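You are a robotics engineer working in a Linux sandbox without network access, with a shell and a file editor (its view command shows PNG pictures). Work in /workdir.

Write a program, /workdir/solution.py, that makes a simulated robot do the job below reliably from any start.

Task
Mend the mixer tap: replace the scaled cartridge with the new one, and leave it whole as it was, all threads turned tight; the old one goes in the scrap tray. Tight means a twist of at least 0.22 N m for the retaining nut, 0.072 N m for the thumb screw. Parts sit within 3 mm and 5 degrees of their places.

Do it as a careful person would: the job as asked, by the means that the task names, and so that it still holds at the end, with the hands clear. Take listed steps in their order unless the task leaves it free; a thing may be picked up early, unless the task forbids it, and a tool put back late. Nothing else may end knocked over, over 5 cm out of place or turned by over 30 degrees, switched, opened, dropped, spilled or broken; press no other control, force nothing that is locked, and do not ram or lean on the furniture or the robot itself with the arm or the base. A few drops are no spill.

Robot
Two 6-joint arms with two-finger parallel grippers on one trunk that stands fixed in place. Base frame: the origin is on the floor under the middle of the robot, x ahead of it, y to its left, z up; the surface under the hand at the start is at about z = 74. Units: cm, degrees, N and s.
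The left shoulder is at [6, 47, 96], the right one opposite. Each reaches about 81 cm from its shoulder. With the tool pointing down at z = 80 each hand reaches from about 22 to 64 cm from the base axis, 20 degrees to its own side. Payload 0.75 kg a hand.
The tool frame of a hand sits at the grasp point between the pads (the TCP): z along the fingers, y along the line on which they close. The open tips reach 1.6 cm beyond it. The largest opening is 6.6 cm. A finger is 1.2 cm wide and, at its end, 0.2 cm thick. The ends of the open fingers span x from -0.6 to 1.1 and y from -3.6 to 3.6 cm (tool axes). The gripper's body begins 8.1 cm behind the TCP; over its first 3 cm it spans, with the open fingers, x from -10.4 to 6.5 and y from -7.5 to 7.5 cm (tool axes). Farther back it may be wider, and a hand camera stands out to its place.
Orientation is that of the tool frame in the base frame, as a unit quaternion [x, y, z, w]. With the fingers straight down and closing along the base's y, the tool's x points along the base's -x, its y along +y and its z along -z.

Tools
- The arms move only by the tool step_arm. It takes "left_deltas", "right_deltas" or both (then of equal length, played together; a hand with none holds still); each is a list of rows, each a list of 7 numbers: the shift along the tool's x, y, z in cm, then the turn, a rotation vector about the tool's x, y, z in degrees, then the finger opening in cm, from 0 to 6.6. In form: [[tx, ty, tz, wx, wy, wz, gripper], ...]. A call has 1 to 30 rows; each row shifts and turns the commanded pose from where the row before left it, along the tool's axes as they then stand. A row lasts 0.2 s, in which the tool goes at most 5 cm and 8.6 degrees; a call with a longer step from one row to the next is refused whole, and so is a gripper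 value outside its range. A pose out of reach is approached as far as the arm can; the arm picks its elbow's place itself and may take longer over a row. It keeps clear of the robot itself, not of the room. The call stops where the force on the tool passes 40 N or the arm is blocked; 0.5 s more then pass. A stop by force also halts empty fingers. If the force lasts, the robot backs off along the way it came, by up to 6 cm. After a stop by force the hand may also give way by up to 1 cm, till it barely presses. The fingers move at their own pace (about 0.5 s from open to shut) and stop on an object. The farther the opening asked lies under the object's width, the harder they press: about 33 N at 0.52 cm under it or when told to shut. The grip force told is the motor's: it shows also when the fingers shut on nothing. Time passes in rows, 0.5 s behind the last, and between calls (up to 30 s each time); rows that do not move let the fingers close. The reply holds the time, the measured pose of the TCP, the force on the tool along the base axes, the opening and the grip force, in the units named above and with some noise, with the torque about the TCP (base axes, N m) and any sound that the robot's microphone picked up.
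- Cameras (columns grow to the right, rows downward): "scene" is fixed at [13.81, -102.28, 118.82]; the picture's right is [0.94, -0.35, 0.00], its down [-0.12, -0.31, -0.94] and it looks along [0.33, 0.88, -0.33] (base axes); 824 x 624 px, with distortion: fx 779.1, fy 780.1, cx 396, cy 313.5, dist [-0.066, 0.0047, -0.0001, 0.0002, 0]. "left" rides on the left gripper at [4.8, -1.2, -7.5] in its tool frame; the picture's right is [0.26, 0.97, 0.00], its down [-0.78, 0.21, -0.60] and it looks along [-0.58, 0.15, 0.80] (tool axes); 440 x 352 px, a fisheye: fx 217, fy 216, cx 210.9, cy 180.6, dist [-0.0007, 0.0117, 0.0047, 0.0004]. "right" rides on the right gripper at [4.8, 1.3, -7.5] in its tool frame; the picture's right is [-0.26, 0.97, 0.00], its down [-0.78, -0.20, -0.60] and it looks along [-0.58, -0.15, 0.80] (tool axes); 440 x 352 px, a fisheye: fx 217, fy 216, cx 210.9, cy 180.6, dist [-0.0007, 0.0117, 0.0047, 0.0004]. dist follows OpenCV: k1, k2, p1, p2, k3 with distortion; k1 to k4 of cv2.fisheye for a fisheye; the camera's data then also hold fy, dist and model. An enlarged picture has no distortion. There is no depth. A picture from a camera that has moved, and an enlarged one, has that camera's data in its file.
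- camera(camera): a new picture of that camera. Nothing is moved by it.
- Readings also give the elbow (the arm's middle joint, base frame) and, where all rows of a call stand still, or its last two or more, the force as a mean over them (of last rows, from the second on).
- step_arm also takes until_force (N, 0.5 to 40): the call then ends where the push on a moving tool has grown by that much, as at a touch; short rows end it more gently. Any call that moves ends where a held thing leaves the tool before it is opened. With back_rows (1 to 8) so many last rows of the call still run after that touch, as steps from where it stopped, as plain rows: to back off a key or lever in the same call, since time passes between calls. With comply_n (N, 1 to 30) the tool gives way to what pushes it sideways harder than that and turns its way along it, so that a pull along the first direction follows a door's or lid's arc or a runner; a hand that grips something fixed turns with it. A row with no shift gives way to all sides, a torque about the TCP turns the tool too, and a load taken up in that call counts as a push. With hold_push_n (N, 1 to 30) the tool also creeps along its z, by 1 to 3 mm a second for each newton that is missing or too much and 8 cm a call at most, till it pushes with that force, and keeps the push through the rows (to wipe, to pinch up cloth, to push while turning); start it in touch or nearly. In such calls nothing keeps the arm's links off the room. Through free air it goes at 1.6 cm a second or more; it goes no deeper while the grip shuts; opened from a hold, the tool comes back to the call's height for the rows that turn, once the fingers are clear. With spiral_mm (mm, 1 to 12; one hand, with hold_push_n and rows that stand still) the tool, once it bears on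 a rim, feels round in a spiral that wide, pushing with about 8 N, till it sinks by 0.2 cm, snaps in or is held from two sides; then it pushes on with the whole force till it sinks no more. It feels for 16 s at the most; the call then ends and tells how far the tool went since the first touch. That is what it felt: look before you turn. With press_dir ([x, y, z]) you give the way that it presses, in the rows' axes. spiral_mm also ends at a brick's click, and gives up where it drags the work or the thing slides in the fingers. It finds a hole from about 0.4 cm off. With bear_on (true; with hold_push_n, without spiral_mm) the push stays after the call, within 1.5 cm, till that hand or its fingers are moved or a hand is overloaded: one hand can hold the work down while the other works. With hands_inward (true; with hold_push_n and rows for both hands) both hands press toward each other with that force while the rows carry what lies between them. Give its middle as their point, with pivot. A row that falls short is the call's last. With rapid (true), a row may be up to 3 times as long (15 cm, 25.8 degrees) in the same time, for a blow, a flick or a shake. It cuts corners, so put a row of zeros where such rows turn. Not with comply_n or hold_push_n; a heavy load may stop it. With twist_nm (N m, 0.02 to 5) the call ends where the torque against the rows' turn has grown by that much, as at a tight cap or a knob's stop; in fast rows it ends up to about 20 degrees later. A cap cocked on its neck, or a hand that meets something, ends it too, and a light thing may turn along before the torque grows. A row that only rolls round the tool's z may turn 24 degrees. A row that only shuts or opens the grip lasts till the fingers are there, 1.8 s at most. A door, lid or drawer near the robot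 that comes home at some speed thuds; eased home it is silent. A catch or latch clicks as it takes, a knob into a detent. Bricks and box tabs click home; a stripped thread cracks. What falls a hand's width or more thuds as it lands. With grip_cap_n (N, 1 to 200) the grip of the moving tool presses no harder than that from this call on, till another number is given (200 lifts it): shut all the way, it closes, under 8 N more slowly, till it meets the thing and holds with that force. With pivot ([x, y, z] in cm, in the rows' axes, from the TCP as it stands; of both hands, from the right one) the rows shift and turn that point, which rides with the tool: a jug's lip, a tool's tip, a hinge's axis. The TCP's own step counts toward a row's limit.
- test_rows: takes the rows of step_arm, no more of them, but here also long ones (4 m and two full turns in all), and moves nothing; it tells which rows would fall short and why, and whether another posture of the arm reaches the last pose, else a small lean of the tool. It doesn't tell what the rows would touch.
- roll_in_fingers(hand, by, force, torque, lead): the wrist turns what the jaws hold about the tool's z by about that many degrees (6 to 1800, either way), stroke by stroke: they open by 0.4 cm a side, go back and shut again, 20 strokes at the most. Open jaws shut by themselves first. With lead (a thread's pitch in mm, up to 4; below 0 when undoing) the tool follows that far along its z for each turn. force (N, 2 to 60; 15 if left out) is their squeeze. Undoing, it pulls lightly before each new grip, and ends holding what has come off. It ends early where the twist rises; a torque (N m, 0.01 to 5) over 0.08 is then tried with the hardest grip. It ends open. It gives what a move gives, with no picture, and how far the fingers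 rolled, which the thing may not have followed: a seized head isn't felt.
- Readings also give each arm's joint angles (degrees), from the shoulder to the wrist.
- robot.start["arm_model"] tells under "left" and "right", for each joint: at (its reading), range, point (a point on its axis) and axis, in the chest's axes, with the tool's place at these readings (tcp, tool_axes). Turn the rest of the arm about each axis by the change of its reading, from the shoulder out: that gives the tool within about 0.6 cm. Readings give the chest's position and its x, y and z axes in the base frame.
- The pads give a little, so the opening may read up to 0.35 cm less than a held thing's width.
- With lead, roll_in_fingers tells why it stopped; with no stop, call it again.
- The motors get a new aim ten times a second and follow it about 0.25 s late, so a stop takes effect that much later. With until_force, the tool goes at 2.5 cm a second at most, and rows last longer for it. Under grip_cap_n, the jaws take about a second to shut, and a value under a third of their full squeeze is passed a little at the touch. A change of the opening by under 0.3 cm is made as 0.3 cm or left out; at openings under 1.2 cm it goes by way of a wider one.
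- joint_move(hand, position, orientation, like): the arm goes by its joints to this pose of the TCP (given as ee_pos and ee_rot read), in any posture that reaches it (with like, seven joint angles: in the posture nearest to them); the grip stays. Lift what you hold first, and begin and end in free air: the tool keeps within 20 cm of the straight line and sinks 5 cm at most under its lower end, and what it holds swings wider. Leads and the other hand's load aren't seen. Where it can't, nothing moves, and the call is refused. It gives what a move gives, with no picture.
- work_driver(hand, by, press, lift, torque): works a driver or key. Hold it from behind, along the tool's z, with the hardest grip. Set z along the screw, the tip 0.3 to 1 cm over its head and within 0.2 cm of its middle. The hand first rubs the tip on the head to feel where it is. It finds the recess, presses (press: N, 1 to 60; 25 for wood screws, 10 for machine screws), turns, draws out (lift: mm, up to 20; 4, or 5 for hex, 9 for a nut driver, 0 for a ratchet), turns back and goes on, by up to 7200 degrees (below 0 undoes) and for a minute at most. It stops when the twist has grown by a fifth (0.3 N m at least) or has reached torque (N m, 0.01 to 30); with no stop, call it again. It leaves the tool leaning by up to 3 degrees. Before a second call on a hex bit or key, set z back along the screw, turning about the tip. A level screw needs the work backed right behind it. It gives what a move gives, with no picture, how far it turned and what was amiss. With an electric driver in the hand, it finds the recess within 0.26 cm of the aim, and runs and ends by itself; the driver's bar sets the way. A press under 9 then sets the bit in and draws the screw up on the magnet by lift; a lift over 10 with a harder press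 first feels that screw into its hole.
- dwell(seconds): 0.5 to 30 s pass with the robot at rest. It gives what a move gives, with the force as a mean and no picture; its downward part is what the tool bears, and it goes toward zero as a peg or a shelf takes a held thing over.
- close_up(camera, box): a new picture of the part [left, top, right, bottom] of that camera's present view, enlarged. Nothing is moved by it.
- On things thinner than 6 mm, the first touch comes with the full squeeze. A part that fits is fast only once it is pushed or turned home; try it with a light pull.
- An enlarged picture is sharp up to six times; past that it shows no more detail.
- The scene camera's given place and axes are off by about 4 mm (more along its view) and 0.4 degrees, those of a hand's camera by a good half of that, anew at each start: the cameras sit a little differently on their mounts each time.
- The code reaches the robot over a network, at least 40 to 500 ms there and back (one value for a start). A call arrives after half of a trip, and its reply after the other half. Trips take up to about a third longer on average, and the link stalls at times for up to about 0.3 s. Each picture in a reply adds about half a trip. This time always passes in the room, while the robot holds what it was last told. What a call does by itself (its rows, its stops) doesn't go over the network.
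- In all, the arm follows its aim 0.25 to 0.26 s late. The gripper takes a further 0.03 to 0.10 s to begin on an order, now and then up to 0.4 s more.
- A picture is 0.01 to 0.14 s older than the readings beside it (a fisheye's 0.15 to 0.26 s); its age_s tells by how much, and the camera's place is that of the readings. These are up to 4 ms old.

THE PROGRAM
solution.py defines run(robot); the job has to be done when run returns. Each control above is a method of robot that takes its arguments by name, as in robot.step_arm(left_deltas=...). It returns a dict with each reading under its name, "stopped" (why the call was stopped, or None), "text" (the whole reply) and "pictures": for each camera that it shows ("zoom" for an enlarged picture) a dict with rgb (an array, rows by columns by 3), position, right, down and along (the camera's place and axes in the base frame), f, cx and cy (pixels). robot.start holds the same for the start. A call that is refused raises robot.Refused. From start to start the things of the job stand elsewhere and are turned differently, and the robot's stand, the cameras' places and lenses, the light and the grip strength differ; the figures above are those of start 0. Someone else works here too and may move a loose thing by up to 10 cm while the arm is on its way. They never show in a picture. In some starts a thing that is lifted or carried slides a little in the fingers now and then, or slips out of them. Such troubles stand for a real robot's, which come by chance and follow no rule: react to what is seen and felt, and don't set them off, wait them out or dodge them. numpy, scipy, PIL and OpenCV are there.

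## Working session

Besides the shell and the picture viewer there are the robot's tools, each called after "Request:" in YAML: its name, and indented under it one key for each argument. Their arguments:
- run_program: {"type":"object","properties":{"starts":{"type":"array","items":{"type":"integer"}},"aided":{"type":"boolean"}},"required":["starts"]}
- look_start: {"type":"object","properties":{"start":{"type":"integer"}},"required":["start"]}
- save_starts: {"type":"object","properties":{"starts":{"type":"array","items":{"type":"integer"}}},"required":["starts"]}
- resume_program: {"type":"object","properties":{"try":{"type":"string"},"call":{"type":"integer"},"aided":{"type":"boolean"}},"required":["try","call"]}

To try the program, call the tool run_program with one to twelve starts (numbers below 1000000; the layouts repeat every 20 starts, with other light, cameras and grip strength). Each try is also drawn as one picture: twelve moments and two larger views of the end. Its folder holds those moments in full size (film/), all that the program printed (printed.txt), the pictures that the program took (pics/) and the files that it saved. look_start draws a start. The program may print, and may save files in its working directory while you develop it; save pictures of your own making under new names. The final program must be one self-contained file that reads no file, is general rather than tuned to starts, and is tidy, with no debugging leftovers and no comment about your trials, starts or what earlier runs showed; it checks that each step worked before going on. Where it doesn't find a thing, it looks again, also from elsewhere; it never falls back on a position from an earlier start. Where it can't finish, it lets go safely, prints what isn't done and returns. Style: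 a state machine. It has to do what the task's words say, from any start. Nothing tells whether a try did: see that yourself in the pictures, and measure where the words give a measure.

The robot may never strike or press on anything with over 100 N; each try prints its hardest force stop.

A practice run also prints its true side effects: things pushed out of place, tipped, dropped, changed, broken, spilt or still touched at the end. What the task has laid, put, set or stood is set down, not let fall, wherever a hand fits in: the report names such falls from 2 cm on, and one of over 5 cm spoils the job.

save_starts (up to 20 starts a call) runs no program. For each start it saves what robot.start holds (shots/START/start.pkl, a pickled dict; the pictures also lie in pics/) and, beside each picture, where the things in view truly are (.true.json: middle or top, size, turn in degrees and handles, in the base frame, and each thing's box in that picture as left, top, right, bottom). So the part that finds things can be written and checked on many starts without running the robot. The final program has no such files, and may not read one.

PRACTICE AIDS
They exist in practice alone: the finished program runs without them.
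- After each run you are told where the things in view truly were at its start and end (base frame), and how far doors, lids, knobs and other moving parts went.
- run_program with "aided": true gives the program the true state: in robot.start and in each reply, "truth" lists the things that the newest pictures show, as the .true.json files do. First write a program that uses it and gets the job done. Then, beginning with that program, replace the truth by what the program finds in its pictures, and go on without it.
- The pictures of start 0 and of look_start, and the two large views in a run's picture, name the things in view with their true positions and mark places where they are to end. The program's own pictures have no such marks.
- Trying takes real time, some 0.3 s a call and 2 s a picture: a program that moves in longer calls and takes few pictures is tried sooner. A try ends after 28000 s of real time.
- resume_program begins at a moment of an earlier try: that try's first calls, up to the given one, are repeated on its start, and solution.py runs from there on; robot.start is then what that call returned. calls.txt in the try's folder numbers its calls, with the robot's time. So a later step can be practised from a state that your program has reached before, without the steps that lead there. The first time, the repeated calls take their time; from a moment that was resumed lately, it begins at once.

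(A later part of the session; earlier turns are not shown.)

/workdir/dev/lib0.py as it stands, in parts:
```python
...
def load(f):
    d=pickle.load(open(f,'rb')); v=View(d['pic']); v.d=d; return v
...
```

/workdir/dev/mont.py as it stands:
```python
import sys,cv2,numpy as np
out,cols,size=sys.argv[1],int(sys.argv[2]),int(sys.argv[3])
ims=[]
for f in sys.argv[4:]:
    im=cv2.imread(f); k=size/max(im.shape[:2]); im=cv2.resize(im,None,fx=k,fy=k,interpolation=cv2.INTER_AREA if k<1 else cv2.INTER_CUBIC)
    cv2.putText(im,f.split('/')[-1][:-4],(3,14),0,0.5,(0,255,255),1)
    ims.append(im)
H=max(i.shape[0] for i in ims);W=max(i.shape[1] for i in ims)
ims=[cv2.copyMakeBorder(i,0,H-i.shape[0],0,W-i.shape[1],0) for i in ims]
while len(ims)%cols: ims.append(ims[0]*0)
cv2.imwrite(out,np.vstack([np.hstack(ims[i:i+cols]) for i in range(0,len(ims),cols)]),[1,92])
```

```bash
cd /workdir; cat dev/src/50_* dev/devlib.py
```

```text
# ---------------------------------------------------------------- the arms

class Arm:
    """One arm with its fingers and camera. Poses are true ones, as far as the belief knows them."""
    PLAY = np.array([0.09, 0.6, 0.24, 0.15, 0.12, 0.15])
    OPEN = 6.6

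    def __init__(self, robot, belief, side):
        self.robot, self.belief, self.side = robot, belief, side
        self.chain = Chain(robot.start, side)
        self.lens = View(robot.start["pictures"][side])
        self.mount = invert(self.read_pose(robot.start)) @ self.lens.pose
        belief.add_arm(side, self.chain, self.mount)
        self.opening = self.OPEN
        self.lead = np.zeros(6)
        self.take(robot.start)

    def read_pose(self, reply):
        return frame(Rotation.from_quat(reply[self.side + "_ee_rot"]).as_matrix(), reply[self.side + "_ee_pos"])

    def take(self, reply):
        reading = self.read_pose(reply)
        self.joints = np.array(reply[self.side + "_joint angles"])[Chain.JOINTS]
        at, jacobian = self.chain.forward(self.joints)
        self.joints += np.linalg.solve(jacobian.T @ jacobian + 1e-3 * np.eye(6), jacobian.T @ to_twist(invert(at) @ reading))
        self.belief.read(self.side, reading, self.joints)
        self.width, self.squeeze = reply[self.side + "_width"], reply[self.side + "_grasp_force"]
        self.force, self.torque = np.array(reply[self.side + "_force"]), np.array(reply[self.side + "_ft_torque"])
        self.stopped, self.text = reply["stopped"], reply["text"]

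    @property
    def pose(self):
        return self.belief.pose(self.side)

    def solve(self, pose, near):
        """The joint readings at which the tool truly has this pose."""
        offsets, local = self.belief.offsets[self.side + " joints"], self.belief.local
        base = local[self.side + " base"] @ shift(*-self.chain.shoulder)
        rest = invert(self.chain.forward(self.joints)[0]) @ self.belief.readings[self.side][0] @ local[self.side]
        return self.chain.inverse(invert(base) @ pose @ invert(rest), near + offsets) - offsets

    def send(self, rows, **options):
        rows = [[float(value) for value in row] + [float(self.opening)] for row in rows]
        self.take(self.robot.step_arm(**{self.side + "_deltas": rows}, **options))

    def drive(self, path, rest=0, **options):
        """Goes through joint readings, a row each; every joint's aim leads by the play that its friction leaves."""
        before, lead, aims = self.joints, self.lead, [self.joints + self.lead]
        for last, joints in zip([before] + path, path):
            lead = np.clip(lead + (joints - last) * self.PLAY / 0.06, -self.PLAY, self.PLAY)
            aims.append(joints + lead)
        aimed = [self.chain.forward(aim)[0] for aim in aims + aims[-1:] * rest]
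        rows = [to_twist(invert(a) @ b) for a, b in zip(aimed, aimed[1:])]
        for first in range(0, len(rows), 30):
            self.send(rows[first:first + 30], **options)
            if self.stopped:
                self.lead = np.zeros(6)
                return
        moved = (self.joints - before) * np.sign(lead) > 0.06
        self.lead = np.where(moved, lead, np.clip(aims[-1] - self.joints, -0.7 * self.PLAY, 0.7 * self.PLAY))

    def follow(self, poses, **options):
        path = [self.joints]
        for pose in poses:
            path.append(self.solve(pose, path[-1]))
        self.drive(path[1:], **options)

    def bearing(self, pose):
        return np.degrees(np.arctan2(*(pose[:3, 3] - self.chain.shoulder)[1::-1]))

    def wrist_turn(self, pose):
        """How far the hand is turned, seen from above, from where its last joint is centred."""
        return wrap(heading(pose @ DOWN) - self.bearing(pose))

    def line(self, target, start=None, pace=3.0):
        """Poses along the straight way to a target, at most `pace` cm apart, that keep the last joint in its range."""
        start = self.pose if start is None else start
        spin = self.wrist_turn(target) - self.wrist_turn(start) + self.bearing(target) - self.bearing(start)
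        lean, way = to_twist(invert(turn(z=spin) @ start) @ target)[3:], target[:3, 3] - start[:3, 3]
        count = int(np.ceil(max(norm(way) / pace, (abs(spin) + norm(lean)) / min(6.5, 8 * pace), 1e-3)))
        return [frame((turn(z=spin * part) @ start @ turn(*lean * part))[:3, :3], start[:3, 3] + way * part)
                for part in np.arange(1, count + 1) / count]

    def go(self, target, pace=3.0, **options):
        self.follow(self.line(target, pace=pace), **options)

    def miss(self, target, tip=0.0):
        """How far the point `tip` cm ahead of the TCP is off its place, and the tool off its axes, in the tool's frame."""
        return to_twist(invert(target @ shift(z=tip)) @ self.pose @ shift(z=tip))

    def nudge(self, target, tip=0.0, rows=1, **options):
        """A short move by the three big joints alone: the wrist's joints slip by too much at a time."""
        jacobian = carry(shift(z=tip)) @ self.chain.forward(self.joints)[1]
        step = np.zeros(6)
        step[:3] = -np.linalg.solve(jacobian[:3, :3].T @ jacobian[:3, :3] + 2e-4 * np.eye(3),
                                    jacobian[:3, :3].T @ self.miss(target, tip)[:3])
        self.drive([self.joints + step * (row + 1) / rows for row in range(rows)], **options)

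    def settle(self, target, tip=0.0, within=0.05, tries=8):
        for attempt in range(tries):
            miss = self.miss(target, tip)
            if norm(miss[3:]) > 0.8 + 0.1 * attempt:
                self.go(target, pace=0.5)
            elif norm(miss[:2]) > within * (1 + attempt / tries) or abs(miss[2]) > 3 * within:
                self.nudge(target, tip, rows=2)
            else:
                break

    def grip(self, opening, **options):
        self.opening = opening
        self.send([np.zeros(6)], **options)

    def picture(self, points=None):
        """The camera's whole view, or the enlarged part of it that holds the points (given in the camera's frame)."""
        if points is None:
            view = View(self.robot.camera(camera=self.side)["pictures"][self.side])
        else:
            view = View(self.robot.close_up(camera=self.side, box=self.lens.box_for(points))["pictures"]["zoom"])
        self.belief.read(self.side, view.pose @ invert(self.mount), self.joints)
        return view

import pickle, base64, zlib, io, sys, time, copy
np.set_printoptions(precision=2, suppress=True, linewidth=200)
class Link:
    """counts calls and logs them"""
    def __init__(s, robot, n=0):
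        s.robot, s.n, s.start, s.Refused, s.t = robot, n, robot.start, robot.Refused, 0
        s.truth = {}; s.last = {}; s.logf = open('calls_log.txt', 'w'); s.pic=None
        s.note(robot.start)
    def note(s, r):
        for t in r.get('truth', []) or []: s.truth[t['name']] = t
        s.last.update({k: v for k, v in r.items() if k != 'pictures'})
        s.t = r.get('time_s', s.t)
        if r.get('pictures'): s.pic=list(r['pictures'].values())[0]
    def __getattr__(s, name):
        if name.startswith('__'): raise AttributeError(name)
        def f(**k):
            s.n += 1
            r = getattr(s.robot, name)(**k); s.note(r)
            kk = {a: (len(b), np.round(np.sum(b, 0)[:6], 2).tolist(), b[-1][6]) if a.endswith('deltas') else b for a, b in k.items()}
            h = 'left' if 'left_deltas' in k or k.get('hand') == 'left' else 'right'
            extra = [l for l in r['text'].split('\n') if not l.startswith(('left_', 'right_', 'time_s', 'chest', 'right j', 'left j', 'truth'))] if name not in ('camera', 'close_up') else ''
            print(s.n, s.t, name, kk, '->', *[r.get(h + x) for x in ('_ee_pos', '_force', '_ft_torque', '_width', '_grasp_force') if h + x in r], extra or '', file=s.logf, flush=True)
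            return r
        return f
class _P(pickle.Pickler):
    def persistent_id(s, o):
        if isinstance(o, Link): return 'link'
        if isinstance(o, type) and globals().get(o.__name__) is o: return 'cls:' + o.__name__
def dumps(o):
    b = io.BytesIO(); _P(b).dump(o); return zlib.compress(b.getvalue())
def loads(b, link=None):
    class U(pickle.Unpickler):
        def persistent_load(s, i): return link if i == 'link' else globals()[i[4:]]
    return U(io.BytesIO(zlib.decompress(b))).load()
def _view_get(s): return {k: v for k, v in s.__dict__.items() if k != 'log'}
def _view_set(s, d): s.__dict__.update(d); s.log = np.log(s.rgb.astype(np.float32) + 12)
View.__getstate__, View.__setstate__ = _view_get, _view_set
def overlay(view, fits, k=2):
    im = cv2.resize(view.rgb[:, :, ::-1], None, fx=k, fy=k, interpolation=cv2.INTER_CUBIC)
    def dot(u, c, r=14):
        if np.abs(u).max() < 3000: cv2.circle(im, tuple(((u + .5) * k * 16 - 8).astype(int).tolist()), r, c, -1, cv2.LINE_AA, 4)
    for f in fits:
        if not f.count: continue
        at = f.trace()[0]
        for u in at: dot(u, (255, 0, 255), 12)
        for u in f.pixels[f.good]: dot(u, (0, 255, 0))
    return im
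class X:
    def __init__(s, link):
        s.robot = link; s.belief = Belief(); s.right = Arm(link, s.belief, 'right'); s.left = Arm(link, s.belief, 'left')
        t = link.truth['screw cover']
        s.belief.put('tap', None, shift(*t['centre'][:2], 74) @ turn(z=t['yaw']), [.05, .05, .02, .02, .02, .4])
        for n, z in SEATS.items(): s.belief.put(n, 'tap', shift(z=z), [.02, .02, .02, .2, .2, 1])
    def look(s, names, tag, arm=None, fit=True, pad=0.6):
        arm = arm or s.right; b = s.belief; eye = arm.side + ' eye'
        shapes = {**{n: SHAPES[n] for n in SHAPES if n in b.block}, arm.side: finger_shape(arm.width)}
        pts = []
        for n in names:
            M = b.pose(n, eye); sh = shapes[n]
            c = apply(M, sh.edges(invert(M)[:3, 3])[:, :3] if n in ('tap', arm.side) else sh.corners)
            sg = np.sqrt(np.diag(b.spread(n, eye))[:3].max()) * 2 + pad
            pts += [c + d for d in ([sg, sg, 0], [-sg, -sg, 0])]
        v = arm.picture(np.vstack(pts)); fits = []
        open(f'{s.robot.n:03d}_{tag}.pkl', 'wb').write(dumps(dict(view=v, belief=b, width=arm.width, truth=s.robot.truth)))
        for n in names if fit else []:
            f = Fit(v, shapes[n], b.pose(n, eye), b.spread(n, eye), [(shapes[o], b.pose(o, eye)) for o in shapes if o != n]); fits.append(f)
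            if f.count: print('  fit', n, 'n', f.count, 'share %.2f' % f.share, 'surprise %.1f' % f.surprise, f.twist)
            if f.share > .5: b.update(n, eye, f.information, f.pull)
        cv2.imwrite(f'{s.robot.n:03d}_{tag}.jpg', overlay(v, fits))
    def scene(s, p, tag, half=35):
        v = View(s.robot.start['pictures']['scene']) if not hasattr(s, 'sv') else s.sv
        s.sv = v; u = np.clip(v.project(apply(invert(v.pose), p)), [half * 1.32, half], v.size - [half * 1.32, half])
        pic = s.robot.close_up(camera='scene', box=[int(x) for x in (u[0] - half * 1.32, u[1] - half, u[0] + half * 1.32, u[1] + half)])['pictures']['zoom']
        cv2.imwrite(f'{s.robot.n:03d}_{tag}.jpg', pic['rgb'][:, :, ::-1])
        open(f'{s.robot.n:03d}_{tag}.pkl', 'wb').write(dumps(dict(view=View(pic), belief=s.belief, width=s.right.width, truth=s.robot.truth)))
    def save(s, tag):
        open(f'state_{s.robot.n:03d}_{tag}.bin', 'wb').write(dumps((s.robot.n, s.robot.truth, s))); print('saved', s.robot.n, tag, 't', s.robot.t)
    def over(s, z, roll, x=0, y=0):
        p = s.belief.pose('tap')[:3, 3]
        return shift(p[0] + x, p[1] + y, z) @ turn(z=roll) @ DOWN
    def report(s, t, target=None):
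        a = s.right
        print(t, s.robot.n, a.pose[:3, 3], '' if target is None else a.miss(target), 'F', a.force, 'T', a.torque, 'w', a.width, a.squeeze, a.stopped or '')
    def lower(s, T, tip=1.6, step=.3, tag='lower', n=12):
        a = s.right
        for i in range(n):
            m = a.miss(T, tip)
            if m[2] > -.06: break
            a.nudge(T @ shift(z=min(0, m[2] + step)), tip, rows=2); s.report(tag, T)
    def tr(s, name):
        t = s.robot.truth.get(name); print('TRUTH', t and {k: v for k, v in t.items() if k != 'box'})
    def roll(s, by, step=24, rest=0, **k):
        n = int(np.ceil(abs(by) / step)); s.right.send([[0, 0, 0, 0, 0, by / n]] * n + [[0] * 6] * rest, **k)
    def heard(s): return [l for l in s.right.text.split('\n') if 'heard' in l]
    def touch(s, T, tip=1.6, step=.15, tag='touch', n=14, rise=5):
        a = s.right; f0 = None
        for i in range(n):
            m = a.miss(T, tip); z = a.pose[2, 3]
            a.nudge(T @ shift(z=m[2] + step), tip, rows=2); s.report(tag, T)
            if i == 1: f0 = a.force[2]
            if f0 is not None and a.force[2] > f0 + rise and z - a.pose[2, 3] < .06: break
    def hold(s, name):
        b = s.belief; b.attach(name, 'right', [.03, .1, .05, .5, 1, .5])
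        M = b.pose(name, 'right'); print('in hand', to_twist(M @ DOWN)[:3], M[:3, 2])
        c = apply(M, [0, 0, 0]); b.local[name] = shift(y=-c[1]) @ M
    def put_pose(s, name, place, roll):
        M = s.belief.pose(name, 'right'); R = turn(z=roll) @ DOWN
        return shift(*(place - R[:3, :3] @ M[:3, 3])) @ R
def restore(robot):
    link = Link(robot); link.n, tr, x = loads(open(STATE,'rb').read(), link); link.truth = {**tr, **link.truth}; return x
```

```bash
cd /workdir; for i in 1 2 3 4 5 6 7 8 9; do echo "=== e$i"; cat dev/e$i.py; done
```

```text
=== e1
def run(robot):
    x = X(Link(robot)); a = x.right; b = x.belief
    try: print(open('/workdir/dev/build.py').read()[:20])
    except Exception as e: print('no read', e)
    x.left.go(shift(30, 32, 104) @ DOWN)
    for z, roll, dx, dy in ((103, 0, 0, -4), (99, 0, 0, 0), (98, -60, 0, 0), (97, -120, 0, 0), (97, 70, 0, 0), (96, 20, 0, 0)):
        a.go(x.over(z, roll, dx, dy), rest=1); x.report('at', x.over(z, roll, dx, dy))
        x.look(['tap', 'lever', 'cover', 'right'] if z < 100 else ['tap'], 'cal')
    print(b.offsets, to_twist(b.local['right base']), to_twist(invert(a.mount) @ b.local['right eye']), np.sqrt(np.diag(b.spread('cover', 'right'))))
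    rng = np.random.default_rng(0)
    for i in range(8):
        T = x.over(97 + rng.uniform(-1, 1), 20, *rng.uniform(-.5, .5, 2))
        for k in range(3):
            q0, l0 = a.joints, a.lead; want = a.solve(T, a.joints)
            a.go(T); print(i, k, 'miss', a.miss(T)[:3], 'want', want - q0, 'err', a.joints - want, 'lead0', l0)
    x.save('cal')
=== e2
def run(robot):
    x = restore(robot); a = x.right; b = x.belief
    a.go(x.over(99, 20)); 
    cmd = a.joints + a.lead; log = []
    def jmove(d, n=1, tag='', rest=0):
        nonlocal cmd
        P = [a.chain.forward(cmd + d * min(i, n) / n)[0] for i in range(n + 1 + rest)]
        a.send([to_twist(invert(p) @ q) for p, q in zip(P, P[1:])]); cmd = cmd + d
        log.append((tag, cmd.copy(), a.joints.copy(), np.array(x.robot.last['right_joint angles']), a.force, a.torque, x.robot.t))
    u = np.array([.06, -.15, .12, .08, .08, .08])
    for s, n in ((1, 14), (-1, 22), (1, 22)):
        for i in range(n): jmove(s * u, tag='creep')
    for n in (1, 3, 8):
        for s in (-1, 1):
            jmove(s * u * 18, n, tag=f'rev{n}'); jmove(0 * u, tag='wait'); jmove(s * u * 4, n, tag=f'on{n}'); jmove(s * u * 2, n, tag=f'on{n}')
    for i in range(3): jmove(0 * u, rest=10, tag='long')
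    pickle.dump(log, open('fr.pkl', 'wb'))
=== e3
def run(robot):
    x = restore(robot); a = x.right; b = x.belief; top = b.pose('tap')[:3, 3] + [0, 0, 16.5]
    a.take(robot.start); a.lead = np.zeros(6)
    b.put('scene', None, View(pickle.load(open('/workdir/shots/0/start.pkl','rb'))['pictures']['scene']).pose, [.4, .4, .6, .4, .4, .4])
    x.sv = View(pickle.load(open('/workdir/shots/0/start.pkl','rb'))['pictures']['scene'])
    x.scene(top - [0, 0, 7], 'whole', 110); x.scene(top, 'before', 45)
    a.opening = 4.0
    T = x.over(95.5, -20); a.go(T); a.settle(T); x.report('above', T); x.look(['tap', 'lever', 'cover', 'right'], 'above')
    T = x.over(93.4, -20); a.go(T, pace=.5); x.report('down', T); a.settle(T); x.report('settled', T)
    x.scene(top, 'open', 45); x.look(['cover', 'lever'], 'open')
    a.grip(0, grip_cap_n=15); x.report('grip', T); a.send([np.zeros(6)] * 3); x.report('grip', T)
    x.scene(top, 'grip', 45); x.look(['cover'], 'grip', fit=False, pad=1.5)
    for i in range(8):
        a.send([[0, 0, -.2, 0, 0, 0]] * 2); x.report('pull', T)
    x.scene(top, 'pulled', 45); x.look(['cover'], 'pulled', fit=False, pad=2.5)
    x.save('cover_off')
=== e4
def run(robot):
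    x = restore(robot); a = x.right; b = x.belief; top = b.pose('tap')[:3, 3] + [0, 0, 16.5]
    x.tr('thumb screw')
    b.put('cover', 'right', shift(z=1.85) @ DOWN, [.1, .03, .1, 1, 1, 1])
    b.put('screw', 'tap', shift(z=17.5), [.02, .02, .05, .2, .2, 1])
    x.look(['cover'], 'held')
    t = x.robot.truth['brown parts tray']; tray = shift(*t['centre'][:2], 74.4) @ turn(z=t['yaw']); x.tray = tray
    b.put('new', None, tray @ shift(8, 8), [.2, .2, .03, .1, .1, 1]); b.put('holder', None, tray @ shift(-8.5, 8.5), [.5, .5, .03, .1, .1, 1])
    a.go(x.over(99, -20)); p = apply(tray, [0, 0, 0])
    a.go(shift(p[0] + 5, p[1], 99) @ turn(z=-20) @ DOWN, rest=1); x.look(['new', 'holder'], 'survey', pad=4)
    for n, z, roll in (('new', 88, -20), ('new', 85, -90), ('holder', 84, -90), ('holder', 80, -30)):
        p = b.pose(n)[:3, 3]; T = shift(p[0], p[1], z) @ turn(z=roll) @ DOWN @ shift(x=-2.5); a.go(T, rest=1); x.look([n], n)
        print(n, b.pose(n)[:3, 3], apply(invert(tray), b.pose(n)[:3, 3]))
    x.scene(b.pose('new')[:3, 3] + [0, 0, 3.3], 'new', 52); x.scene(b.pose('holder')[:3, 3], 'holder', 52)
    p = apply(tray, [-8, 0, 0]); T = shift(*p) @ turn(z=-30) @ invert(b.pose('cover', 'right'))
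    T = shift(*T[:3, 3]) @ turn(z=-30) @ DOWN
    a.go(shift(z=4) @ T); a.go(shift(z=.8) @ T, pace=1); a.settle(shift(z=.8) @ T); x.report('pre', T)
    x.lower(T @ shift(z=.3), step=.2, n=8)
    a.grip(3.5); x.report('open', T); b.attach('cover', None, [.03] * 3 + [.3] * 3)
    a.go(shift(z=3) @ T, pace=1, rest=1); x.look(['cover'], 'placed', pad=1); x.tr('screw cover'); print(b.pose('cover')[:3, 3])
    a.go(shift(z=22) @ T); a.opening = 3.2
    T = x.over(95.5, -20); a.go(shift(z=3) @ T); a.go(T); a.settle(T); x.look(['tap', 'lever', 'screw'], 'above'); x.look(['screw'], 'screw', pad=2)
    x.tr('thumb screw')
    T = x.over(93.35, -20); a.go(T, pace=.5); a.settle(T); x.report('at screw', T); x.scene(top, 'atscrew', 45)
    x.save('at_screw')
    for i in range(3):
        a.take(x.robot.roll_in_fingers(hand='right', by=-360, force=15, lead=-.8)); x.report('rolled', T); print(a.text[-400:]); x.scene(top, 'rolled', 45); x.tr('thumb screw')
=== e5
def run(robot):
    x = restore(robot); a = x.right; b = x.belief; top = b.pose('tap')[:3, 3] + [0, 0, 16.5]
    T = x.over(93.35, -20)
    def q(t, c=0):
        l = x.robot.last; print(t, 'cmd %.1f q6 %.1f' % (c, a.joints[5]), 'Tz', a.torque[2], l.get('right_mean torque', ''), 'F', a.force, 'p', a.pose[:3, 3], 'w', a.width, a.squeeze, x.heard(), a.stopped or '')
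    print({k: v for k, v in x.robot.last.items() if 'allow' in k})
    a.grip(0, grip_cap_n=200); q('grip'); c = a.joints[5]
    for d in [2] * 4 + [-2] * 14 + [-5] * 4 + [5] * 4 + [2] * 12:
        x.roll(d); c += d; q('roll', c)
    x.tr('thumb screw')
    for i in range(9):
        a.grip(2.6); x.roll(165 - a.joints[5]); q('back')
        a.grip(0); q('grip'); x.roll(-330); q('turned')
        z = a.pose[2, 3]; a.nudge(a.pose @ shift(z=-.3)); q('pull'); 
        x.scene(top, 'rolled', 45); x.tr('thumb screw')
        if a.pose[2, 3] > z + .15:
            a.nudge(a.pose @ shift(z=-.4)); q('pull2'); x.scene(top, 'rolled', 45); x.tr('thumb screw'); break
        a.nudge(a.pose @ shift(z=.1))
    x.save('undone')
=== e6
def run(robot):
    x = restore(robot); a = x.right; b = x.belief; top = b.pose('tap')[:3, 3] + [0, 0, 16.5]
    b.put('screw', 'right', shift(z=1.48) @ DOWN, [.08, .03, .1, 1, 1, 1])
    a.go(shift(z=2.5) @ a.pose, pace=.6); x.scene(top + [0, 0, 2], 'screw_out', 45); x.look(['screw'], 'held', pad=.8)
    a.go(x.over(97, -20), rest=1); x.look(['tap', 'lever'], 'lever')
    p = b.pose('holder')[:3, 3]
    T = x.put_pose('screw', p + [0, 0, 1.2], -30)
    a.go(shift(z=20) @ T); a.go(shift(z=3) @ T, rest=1); x.look(['holder', 'screw'], 'overholder')
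    T = x.put_pose('screw', b.pose('holder')[:3, 3] + [0, 0, 1.2], -30)
    a.go(shift(z=1.4) @ T, pace=.6); a.settle(shift(z=1.4) @ T, 2.5); x.scene(p + [0, 0, 1.5], 'overholder', 40)
    x.lower(T @ shift(z=-.2), 2.5); x.scene(p + [0, 0, 1.5], 'inholder', 40)
    a.grip(2.6); x.report('open', T); b.put('screw', 'holder', shift(z=1.2), [.05, .05, .02, 2, 2, 1])
    a.go(shift(z=3) @ T, pace=1, rest=1); x.look(['holder', 'screw'], 'inholder'); x.tr('thumb screw')
    a.go(shift(z=21) @ T); a.opening = 5.6
    yaw = heading(b.pose('tap')) + 90
    T = x.over(95, yaw); a.go(shift(z=2) @ T); a.go(T, rest=1); x.look(['tap', 'lever'], 'lever'); x.look(['lever'], 'lever')
    T = x.over(91.3, yaw); a.go(T, pace=.6); a.settle(T); x.report('at lever', T); x.save('at_lever')
    a.grip(0); x.report('grip', T); print(x.heard()); x.hold('lever'); x.scene(top, 'levergrip', 45)
    for i in range(6):
        a.nudge(T @ shift(z=a.miss(T)[2] - .4), rows=2); x.report('pull', T); print(x.heard(), end='')
    a.go(shift(z=4.5) @ T, pace=1, rest=1); x.scene(top + [0, 0, 1.5], 'leveroff', 50); x.look(['lever'], 'leverheld', pad=1); x.tr('mixer lever')
    p = apply(x.tray, [2, -7, 0]); T = x.put_pose('lever', p, -90)
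    a.go(shift(z=19) @ T); a.go(shift(z=1) @ T); a.settle(shift(z=1) @ T); x.touch(T); x.scene(p + [0, 2, 1], 'leverdown', 80)
    x.save('lever_down')
    a.grip(5.6); x.report('open', T); b.attach('lever', None, [.03] * 3 + [.3] * 3); x.scene(p + [0, 2, 1], 'leveropen', 80)
    a.go(shift(z=5) @ T, pace=1, rest=1); x.look(['lever'], 'leverplaced', pad=1); x.tr('mixer lever')
    a.go(shift(z=19) @ T); a.opening = 6.6
    T = x.over(94, -20); a.go(shift(z=2) @ T); a.go(T, rest=1); x.look(['tap', 'dome'], 'dome'); x.look(['dome'], 'dome', pad=1.2); x.scene(top - [0, 0, 2], 'dome', 45)
    T = x.over(93, -110); a.go(T, rest=1); x.look(['tap', 'dome'], 'dome'); x.look(['dome'], 'dome', pad=1.2)
    x.save('over_dome')
=== e7
def run(robot):
    x = restore(robot); a = x.right; b = x.belief; top = b.pose('tap')[:3, 3] + [0, 0, 16.5]
    yaw = heading(b.pose('tap')) + 90; T = x.over(91.3, yaw)
    a.grip(0); x.hold('lever')
    a.go(shift(z=4.5) @ T, pace=.5, rest=1); x.look(['lever'], 'leverheld', pad=1); x.tr('mixer lever')
    p = apply(x.tray, [4, -7, 0]); T = x.put_pose('lever', p, -90)
    a.go(shift(z=19) @ T); a.go(shift(z=1) @ T); a.settle(shift(z=.5) @ T); x.touch(T, rise=3)
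    a.grip(5.6); x.report('open', T); b.attach('lever', None, [.03] * 3 + [.3] * 3); x.scene(p + [0, 2, 1], 'leveropen', 80)
    a.go(shift(z=5) @ T, pace=1, rest=1); x.look(['lever'], 'leverplaced', pad=1); x.tr('mixer lever')
    a.go(shift(z=19) @ T); a.opening = 6.6
    T = x.over(94, -20); a.go(shift(z=2) @ T); a.go(T, rest=1); x.look(['tap', 'dome'], 'dome'); x.look(['dome'], 'dome', pad=1.2); x.scene(top - [0, 0, 2], 'dome', 45)
    T = x.over(92, -110); a.go(T, rest=1); x.look(['tap', 'dome'], 'dome'); x.look(['dome'], 'dome', pad=1.2)
    for n in ('retaining nut', 'scaled cartridge', 'dome shroud'): x.tr(n)
    T = x.over(88.3, -110); a.go(T, pace=.6); a.settle(T); x.report('at dome', T); x.save('at_dome')
    a.grip(0); x.report('grip', T); print(x.heard()); x.hold('dome'); x.scene(top - [0, 0, 2], 'domegrip', 45)
    for z in (.5, 1.2, 2.5, 6): a.go(shift(z=z) @ T, pace=.4); x.report('pull', T); print(x.heard(), end='')
    x.scene(top, 'domeoff', 55); x.look(['dome'], 'domeheld', pad=1); x.tr('dome shroud')
    p = apply(x.tray, [0, 2, 0]); T = x.put_pose('dome', p, -90)
    a.go(shift(z=19) @ T); a.go(shift(z=1) @ T); a.settle(shift(z=.5) @ T); x.touch(T, rise=3)
    a.grip(6.6); x.report('open', T); b.attach('dome', None, [.03] * 3 + [.3] * 3)
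    a.go(shift(z=5) @ T, pace=1, rest=1); x.look(['dome'], 'domeplaced', pad=1); x.tr('dome shroud'); x.scene(p + [0, 0, 1], 'domeplaced', 55)
    a.go(shift(z=19) @ T); b.put('nut', 'tap', shift(z=12.5), [.02, .02, .2, .2, .2, 1])
    T = x.over(93, -20); a.go(shift(z=2) @ T); a.go(T, rest=1); x.look(['tap', 'nut'], 'nut'); x.look(['nut'], 'nut', pad=1.2); x.scene(top - [0, 0, 2], 'nut', 45)
    x.tr('retaining nut')
    T = x.over(88.4, -20); a.opening = 6; a.go(T, pace=.6); a.settle(T); x.report('at nut', T); x.save('at_nut')
=== e8
def run(robot):
    x = restore(robot); a = x.right; b = x.belief; top = b.pose('tap')[:3, 3] + [0, 0, 14.5]
    def q(t, c=0):
        print(t, 'lag %.1f q6 %.1f' % (c - a.joints[5], a.joints[5]), 'Tz', a.torque[2], 'F', a.force, 'p', a.pose[:3, 3], 'w', a.width, *x.heard(), a.stopped or '')
    a.grip(0); q('grip'); c = a.joints[5]
    for d in [-2] * 8 + [-5] * 8:
        x.roll(d); c += d; q('roll', c)
    x.tr('retaining nut'); x.tr('mixer body')
    for i in range(9):
        a.grip(5.6); x.roll(165 - a.joints[5]); q('back')
        a.grip(0); q('grip'); x.roll(-330); q('turned')
        z = a.pose[2, 3]; a.nudge(a.pose @ shift(z=-.35)); q('pull')
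        x.scene(top, 'rolled', 45); x.tr('retaining nut')
        if a.pose[2, 3] > z + .15: break
        a.nudge(a.pose @ shift(z=.1))
    T = x.over(a.pose[2, 3], heading(a.pose @ DOWN))
    a.go(shift(z=5.5) @ T, pace=.4); b.put('nut', 'right', shift(z=1.7) @ DOWN, [.1, .03, .3, 1, 1, 1]); b.put('old', 'tap', shift(z=10.4), [.02, .02, .05, .2, .2, 1])
    a.go(x.over(95, -20), rest=1); x.scene(top + [0, 0, 1], 'nutoff', 60); x.look(['nut'], 'nutheld', pad=1); x.tr('retaining nut')
    p = apply(x.tray, [8, -1, 0]); T = x.put_pose('nut', p, -45)
    a.go(shift(z=19) @ T); a.go(shift(z=1) @ T); a.settle(shift(z=.5) @ T); x.touch(T, rise=3)
    a.grip(6.); x.report('open', T); b.attach('nut', None, [.03] * 3 + [.3] * 3)
    a.go(shift(z=5) @ T, pace=1, rest=1); x.look(['nut'], 'nutplaced', pad=1); x.tr('retaining nut')
    a.go(shift(z=19) @ T); yaw = heading(b.pose('tap'))
    T = x.over(94, yaw + 180); a.go(shift(z=2) @ T); a.go(T, rest=1); x.look(['tap', 'old'], 'old'); x.look(['old'], 'old', pad=1.2); x.scene(top - [0, 0, 1], 'old', 45)
    T = x.over(94, yaw + 90); a.go(T, rest=1); x.look(['old'], 'old', pad=1.2)
    T = x.over(89.7, yaw + 90); a.opening = 4; a.go(T, pace=.6); a.settle(T); x.report('at old', T); x.save('at_old')
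    a.grip(0); x.report('grip', T); x.hold('old')
    for z in (.5, 1.2, 2.5, 5): a.go(shift(z=z) @ T, pace=.4); x.report('pull', T); print(*x.heard(), end='')
    x.scene(top, 'oldout', 60); x.look(['old'], 'oldheld', pad=1); x.tr('scaled cartridge')
    a.go(shift(z=5) @ T @ shift(x=-3), rest=1); b.put('nut', 'tap', shift(z=12.5), [.02, .02, .2, .2, .2, 1]); x.look(['nut'], 'neck', pad=1, fit=False);  b.put('nut', None, shift(*p), [.1] * 6)
    x.save('old_out')
=== e9
def run(robot):
    x = restore(robot); a = x.right; b = x.belief; top = b.pose('tap')[:3, 3] + [0, 0, 16.5]
    yaw = heading(b.pose('tap')) + 90; T = x.over(91.3, yaw)
    a.grip(0); x.hold('lever')
    a.go(shift(z=4.5) @ T, pace=.5, rest=1)
    p = apply(x.tray, [4, -7, 0]); T2 = x.put_pose('lever', p, -90)
    for i in range(12):
        a.go(shift(z=19) @ T2 if i % 2 == 0 else shift(z=4.5) @ T); x.report('carry'); print(*x.heard(), end='')
        x.look(['lever'], 'held', fit=False); x.tr('mixer lever')
        if a.width < 1: break
```

View /workdir/start0/pics/000_scene.png

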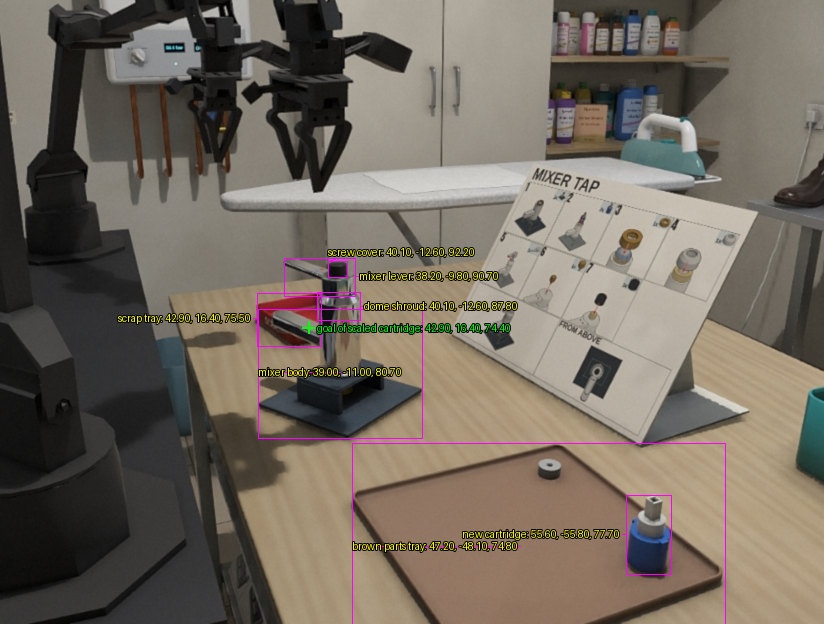

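```bash
cd /workdir; ls runs/010_start0 runs/011_start0 runs/013_start0; cat runs/013_start0/printed.txt | head -80; cat shots/0/*scene*.true.json 2>/dev/null | head -c 3000; ls shots/0 shots/0/pics
```

```text
runs/010_start0:
186_screw_out.jpg
186_screw_out.pkl
187_held.jpg
187_held.pkl
190_lever.jpg
190_lever.pkl
193_overholder.jpg
193_overholder.pkl
197_overholder.jpg
197_overholder.pkl
202_inholder.jpg
202_inholder.pkl
205_inholder.jpg
205_inholder.pkl
209_lever.jpg
209_lever.pkl
210_lever.jpg
210_lever.pkl
217_levergrip.jpg
217_levergrip.pkl
225_leveroff.jpg
225_leveroff.pkl
226_leverheld.jpg
226_leverheld.pkl
calls.txt
calls_log.txt
film
film.png
pics
printed.txt
solution.py
state_215_at_lever.bin

runs/011_start0:
218_leverheld.jpg
218_leverheld.pkl
226_leveropen.jpg
226_leveropen.pkl
228_leverplaced.jpg
228_leverplaced.pkl
232_dome.jpg
232_dome.pkl
233_dome.jpg
233_dome.pkl
234_dome.jpg
234_dome.pkl
236_dome.jpg
236_dome.pkl
237_dome.jpg
237_dome.pkl
243_domegrip.jpg
243_domegrip.pkl
248_domeoff.jpg
248_domeoff.pkl
249_domeheld.jpg
249_domeheld.pkl
262_domeplaced.jpg
262_domeplaced.pkl
263_domeplaced.jpg
263_domeplaced.pkl
267_nut.jpg
267_nut.pkl
268_nut.jpg
268_nut.pkl
269_nut.jpg
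269_nut.pkl
calls.txt
calls_log.txt
film
film.png
pics
printed.txt
solution.py
state_241_at_dome.bin
state_278_at_nut.bin

runs/013_start0:
219_held.jpg
219_held.pkl
221_held.jpg
221_held.pkl
223_held.jpg
223_held.pkl
225_held.jpg
225_held.pkl
227_held.jpg
227_held.pkl
229_held.jpg
229_held.pkl
231_held.jpg
231_held.pkl
233_held.jpg
233_held.pkl
235_held.jpg
235_held.pkl
237_held.jpg
237_held.pkl
239_held.jpg
239_held.pkl
241_held.jpg
241_held.pkl
calls.txt
calls_log.txt
film
film.png
pics
printed.txt
solution.py
in hand [ 0.02 -0.04  2.11] [ 0.01  0.   -1.  ]
carry 218 [ 40.08 -52.06  95.49]  F [-4.4  1.5 -0.5] T [-0.05  0.1   0.02] w 4.01 32.9 
TRUTH {'name': 'mixer lever', 'centre': [40.0, -48.7, 94.7], 'size': [4.1, 10.8, 2.9], 'yaw': 179.0, 'tilt': 0, 'foot_top_z': [93.2, 96.2]}
carry 220 [ 40.24 -13.03  95.1 ]  F [-6.2 -7.4 -2.6] T [ 0.05 -0.11  0.03] w 4.01 33.5 
TRUTH {'name': 'mixer lever', 'centre': [38.4, -10.2, 94.3], 'size': [4.1, 10.8, 2.9], 'yaw': -148.0, 'tilt': 3, 'foot_top_z': [92.5, 96.0]}
carry 222 [ 40.3  -51.95  95.21]  F [-5.7  1.3 -2.5] T [-0.11 -0.15  0.01] w 4.01 33.0 
TRUTH {'name': 'mixer lever', 'centre': [40.2, -48.6, 94.4], 'size': [4.1, 10.8, 2.9], 'yaw': 179.0, 'tilt': 0, 'foot_top_z': [92.9, 95.9]}
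carry 224 [ 40.48 -12.98  95.1 ]  F [-6.9 -6.5 -2.9] T [ 0.01 -0.12  0.03] w 4.01 32.2 
TRUTH {'name': 'mixer lever', 'centre': [38.7, -10.2, 94.3], 'size': [4.1, 10.8, 2.9], 'yaw': -148.0, 'tilt': 3, 'foot_top_z': [92.5, 96.0]}
carry 226 [ 40.22 -52.08  95.09]  F [-5.7  1.1 -3.4] T [-0.01 -0.11 -0.05] w 4.01 33.6 
TRUTH {'name': 'mixer lever', 'centre': [40.2, -48.7, 94.3], 'size': [4.1, 10.8, 2.9], 'yaw': 179.0, 'tilt': 1, 'foot_top_z': [92.8, 95.8]}
carry 228 [ 39.69 -12.75  95.18]  F [-6.3 -6.6 -3.1] T [ 0.09 -0.04  0.01] w 4.01 33.1 
TRUTH {'name': 'mixer lever', 'centre': [37.8, -10.0, 94.1], 'size': [4.1, 10.8, 2.9], 'yaw': -147.0, 'tilt': 6, 'foot_top_z': [92.0, 96.2]}
carry 230 [ 40.3  -52.27  94.96]  F [-5.8  1.7 -1.8] T [-0.01 -0.15 -0.03] w 4.01 32.7 
TRUTH {'name': 'mixer lever', 'centre': [40.2, -48.9, 93.9], 'size': [4.1, 10.8, 2.9], 'yaw': 179.0, 'tilt': 4, 'foot_top_z': [92.1, 95.8]}
carry 232 [ 40.1  -12.84  95.29]  F [-7.1 -6.5 -2.6] T [ 0.09 -0.02  0.01] w 4.01 33.1 
TRUTH {'name': 'mixer lever', 'centre': [38.2, -10.0, 94.2], 'size': [4.1, 10.8, 2.9], 'yaw': -147.0, 'tilt': 6, 'foot_top_z': [92.2, 96.3]}
carry 234 [ 40.22 -52.22  94.92]  F [-5.7  2.1 -2.5] T [-0.07  0.    0.03] w 4.01 33.3 
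TRUTH {'name': 'mixer lever', 'centre': [40.1, -48.9, 93.9], 'size': [4.1, 10.8, 2.9], 'yaw': 180.0, 'tilt': 4, 'foot_top_z': [92.0, 95.7]}
carry 236 [ 40.08 -12.82  95.1 ]  F [-5.5 -7.2 -2.6] T [ 0.13 -0.02  0.01] w 4.01 33.2 
TRUTH {'name': 'mixer lever', 'centre': [38.2, -10.0, 93.7], 'size': [4.1, 10.8, 2.9], 'yaw': -147.0, 'tilt': 10, 'foot_top_z': [91.3, 96.1]}
carry 238 [ 40.32 -52.17  95.32]  F [-6.5  1.5 -2.3] T [-0.07 -0.13  0.04] w 4.01 32.8 
TRUTH {'name': 'mixer lever', 'centre': [40.2, -48.8, 93.7], 'size': [4.1, 10.8, 2.9], 'yaw': 180.0, 'tilt': 12, 'foot_top_z': [91.1, 96.3]}
carry 240 [ 40.06 -12.87  95.22]  F [-6.5 -7.  -4. ] T [ 0.08 -0.08  0.  ] w 4.01 32.7 
TRUTH {'name': 'mixer lever', 'centre': [38.2, -10.1, 93.5], 'size': [4.1, 10.8, 2.9], 'yaw': -147.0, 'tilt': 14, 'foot_top_z': [90.8, 96.3]}
shots/0:
pics
start.pkl

shots/0/pics:
000_left.json
000_left.png
000_left.true.json
000_right.json
000_right.png
000_right.true.json
000_scene.json
000_scene.png
000_scene.true.json
```

```bash
cd /workdir; ls runs/012_start0; sed -n 214,225p runs/012_start0/calls.txt | cut -c1-260; echo; sed -n 214,225p runs/011_start0/calls.txt | cut -c1-260; head -c 1500 runs/012_start0/printed.txt; python3 -c "
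import json
for t in json.load(open('shots/0/pics/000_scene.true.json')): print(t)" 2>&1 | cut -c1-400 | head -20
```

```text
301_rolled.jpg
301_rolled.pkl
308_rolled.jpg
308_rolled.pkl
315_rolled.jpg
315_rolled.pkl
322_rolled.jpg
322_rolled.pkl
329_rolled.jpg
329_rolled.pkl
336_rolled.jpg
336_rolled.pkl
343_rolled.jpg
343_rolled.pkl
349_nutoff.jpg
349_nutoff.pkl
350_nutheld.jpg
350_nutheld.pkl
361_nutplaced.jpg
361_nutplaced.pkl
365_old.jpg
365_old.pkl
366_old.jpg
366_old.pkl
367_old.jpg
367_old.pkl
369_old.jpg
369_old.pkl
384_oldout.jpg
384_oldout.pkl
385_oldheld.jpg
385_oldheld.pkl
387_neck.jpg
387_neck.pkl
calls.txt
calls_log.txt
film
film.png
pics
printed.txt
solution.py
state_378_at_old.bin
state_387_old_out.bin
214 285.2 s step_arm
215 286.4 s step_arm
216 287.6 s step_arm
217 290.4 s step_arm
218 290.7 s close_up
219 293.8 s step_arm
220 296.0 s step_arm
221 297.2 s step_arm
222 298.3 s step_arm
223 299.6 s step_arm
224 300.8 s step_arm
225 302.1 s step_arm

214 285.2 s step_arm
215 286.4 s step_arm
216 287.6 s step_arm
217 290.4 s step_arm
218 290.7 s close_up
219 294.8 s step_arm
220 297.0 s step_arm
221 298.2 s step_arm
222 299.4 s step_arm
223 300.6 s step_arm
224 301.8 s step_arm
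225 302.9 s step_arm
grip lag -75.7 q6 75.7 Tz 0.03 F [ 2.8  7.6 -1.4] p [28.11  4.19 87.23] w 0.0 
roll lag -0.3 q6 74.0 Tz 0.0 F [ 5.7 12.  -1.3] p [28.11  4.21 87.26] w 0.0 
roll lag -0.6 q6 72.3 Tz 0.02 F [ 1.4  3.3 -1.7] p [28.11  4.22 87.3 ] w 0.0 
roll lag -0.4 q6 70.1 Tz -0.01 F [ 1.9  1.3 -2.3] p [28.1   4.24 87.32] w 0.0 
roll lag -0.6 q6 68.3 Tz -0.03 F [ 7.1 15.4 -1. ] p [28.11  4.29 87.32] w 0.0 
roll lag -0.5 q6 66.3 Tz -0.01 F [ 5.7 14.4 -2.1] p [28.07  4.21 87.16] w 0.0 
roll lag -0.6 q6 64.3 Tz -0.02 F [-0.3 -3.  -2.3] p [28.04  4.12 87.33] w 0.0 
roll lag -0.8 q6 62.6 Tz -0.03 F [ 1.7  4.3 -2.1] p [28.03  4.12 87.37] w 0.0 
roll lag -0.3 q6 60.0 Tz 0.0 F [ 0.2  0.2 -1.8] p [28.07  4.18 87.48] w 0.0 
roll lag -0.7 q6 55.5 Tz -0.02 F [-1.6 -3.5 -3.2] p [28.08  4.24 87.63] w 0.0 
roll lag -0.7 q6 50.4 Tz -0.04 F [ 6.4 13.9  0.3] p [28.09  4.29 87.47] w 0.0 
roll lag -0.7 q6 45.4 Tz -0.03 F [ 1.1  2.5 -1.2] p [28.06  4.24 87.52] w 0.0 
roll lag -0.6 q6 40.3 Tz -0.02 F [ 0.2  0.1 -2.8] p [28.06  4.2  87.56] w 0.0 
roll lag -0.7 q6 35.4 Tz -0.04 F [ 2.5  4.5 -0.2] p [28.07  4.24 87.59] w 0.0 
roll lag -0.6 q6 30.3 Tz 0.02 F [ 0.8  2.2 -1.3] p [28.06  4.24 87.64] w 0.0 
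roll lag -0.5 q6 25.2 Tz -0.03 F [ 1.6  2.5 -0.5] p [28.08  4.27 87.66] w 0.0 
roll lag -0.6 q6 20.3 Tz -0.01 F [ 1.2  3.1 -1.1] p [28.06  4.27 87.69] w 0.0 
TRUTH {'name': 'retaining nut', 'centre': [40.0, -12.6, 87.3], 'size': [4.6, 4.6, 1.6], 'yaw': -146.0, 'tilt': 0, 'foot_top_z': [86.5, 88.1]}
TRUTH {'name': 'mixertime_s
things
```

```bash
cd /workdir; python3 dev/mont.py /tmp/m.jpg 3 520 runs/010_start0/217_levergrip.jpg runs/010_start0/225_leveroff.jpg runs/011_start0/218_leverheld.jpg runs/013_start0/241_held.jpg runs/011_start0/243_domegrip.jpg runs/011_start0/268_nut.jpg
```

```text
(no output)
```

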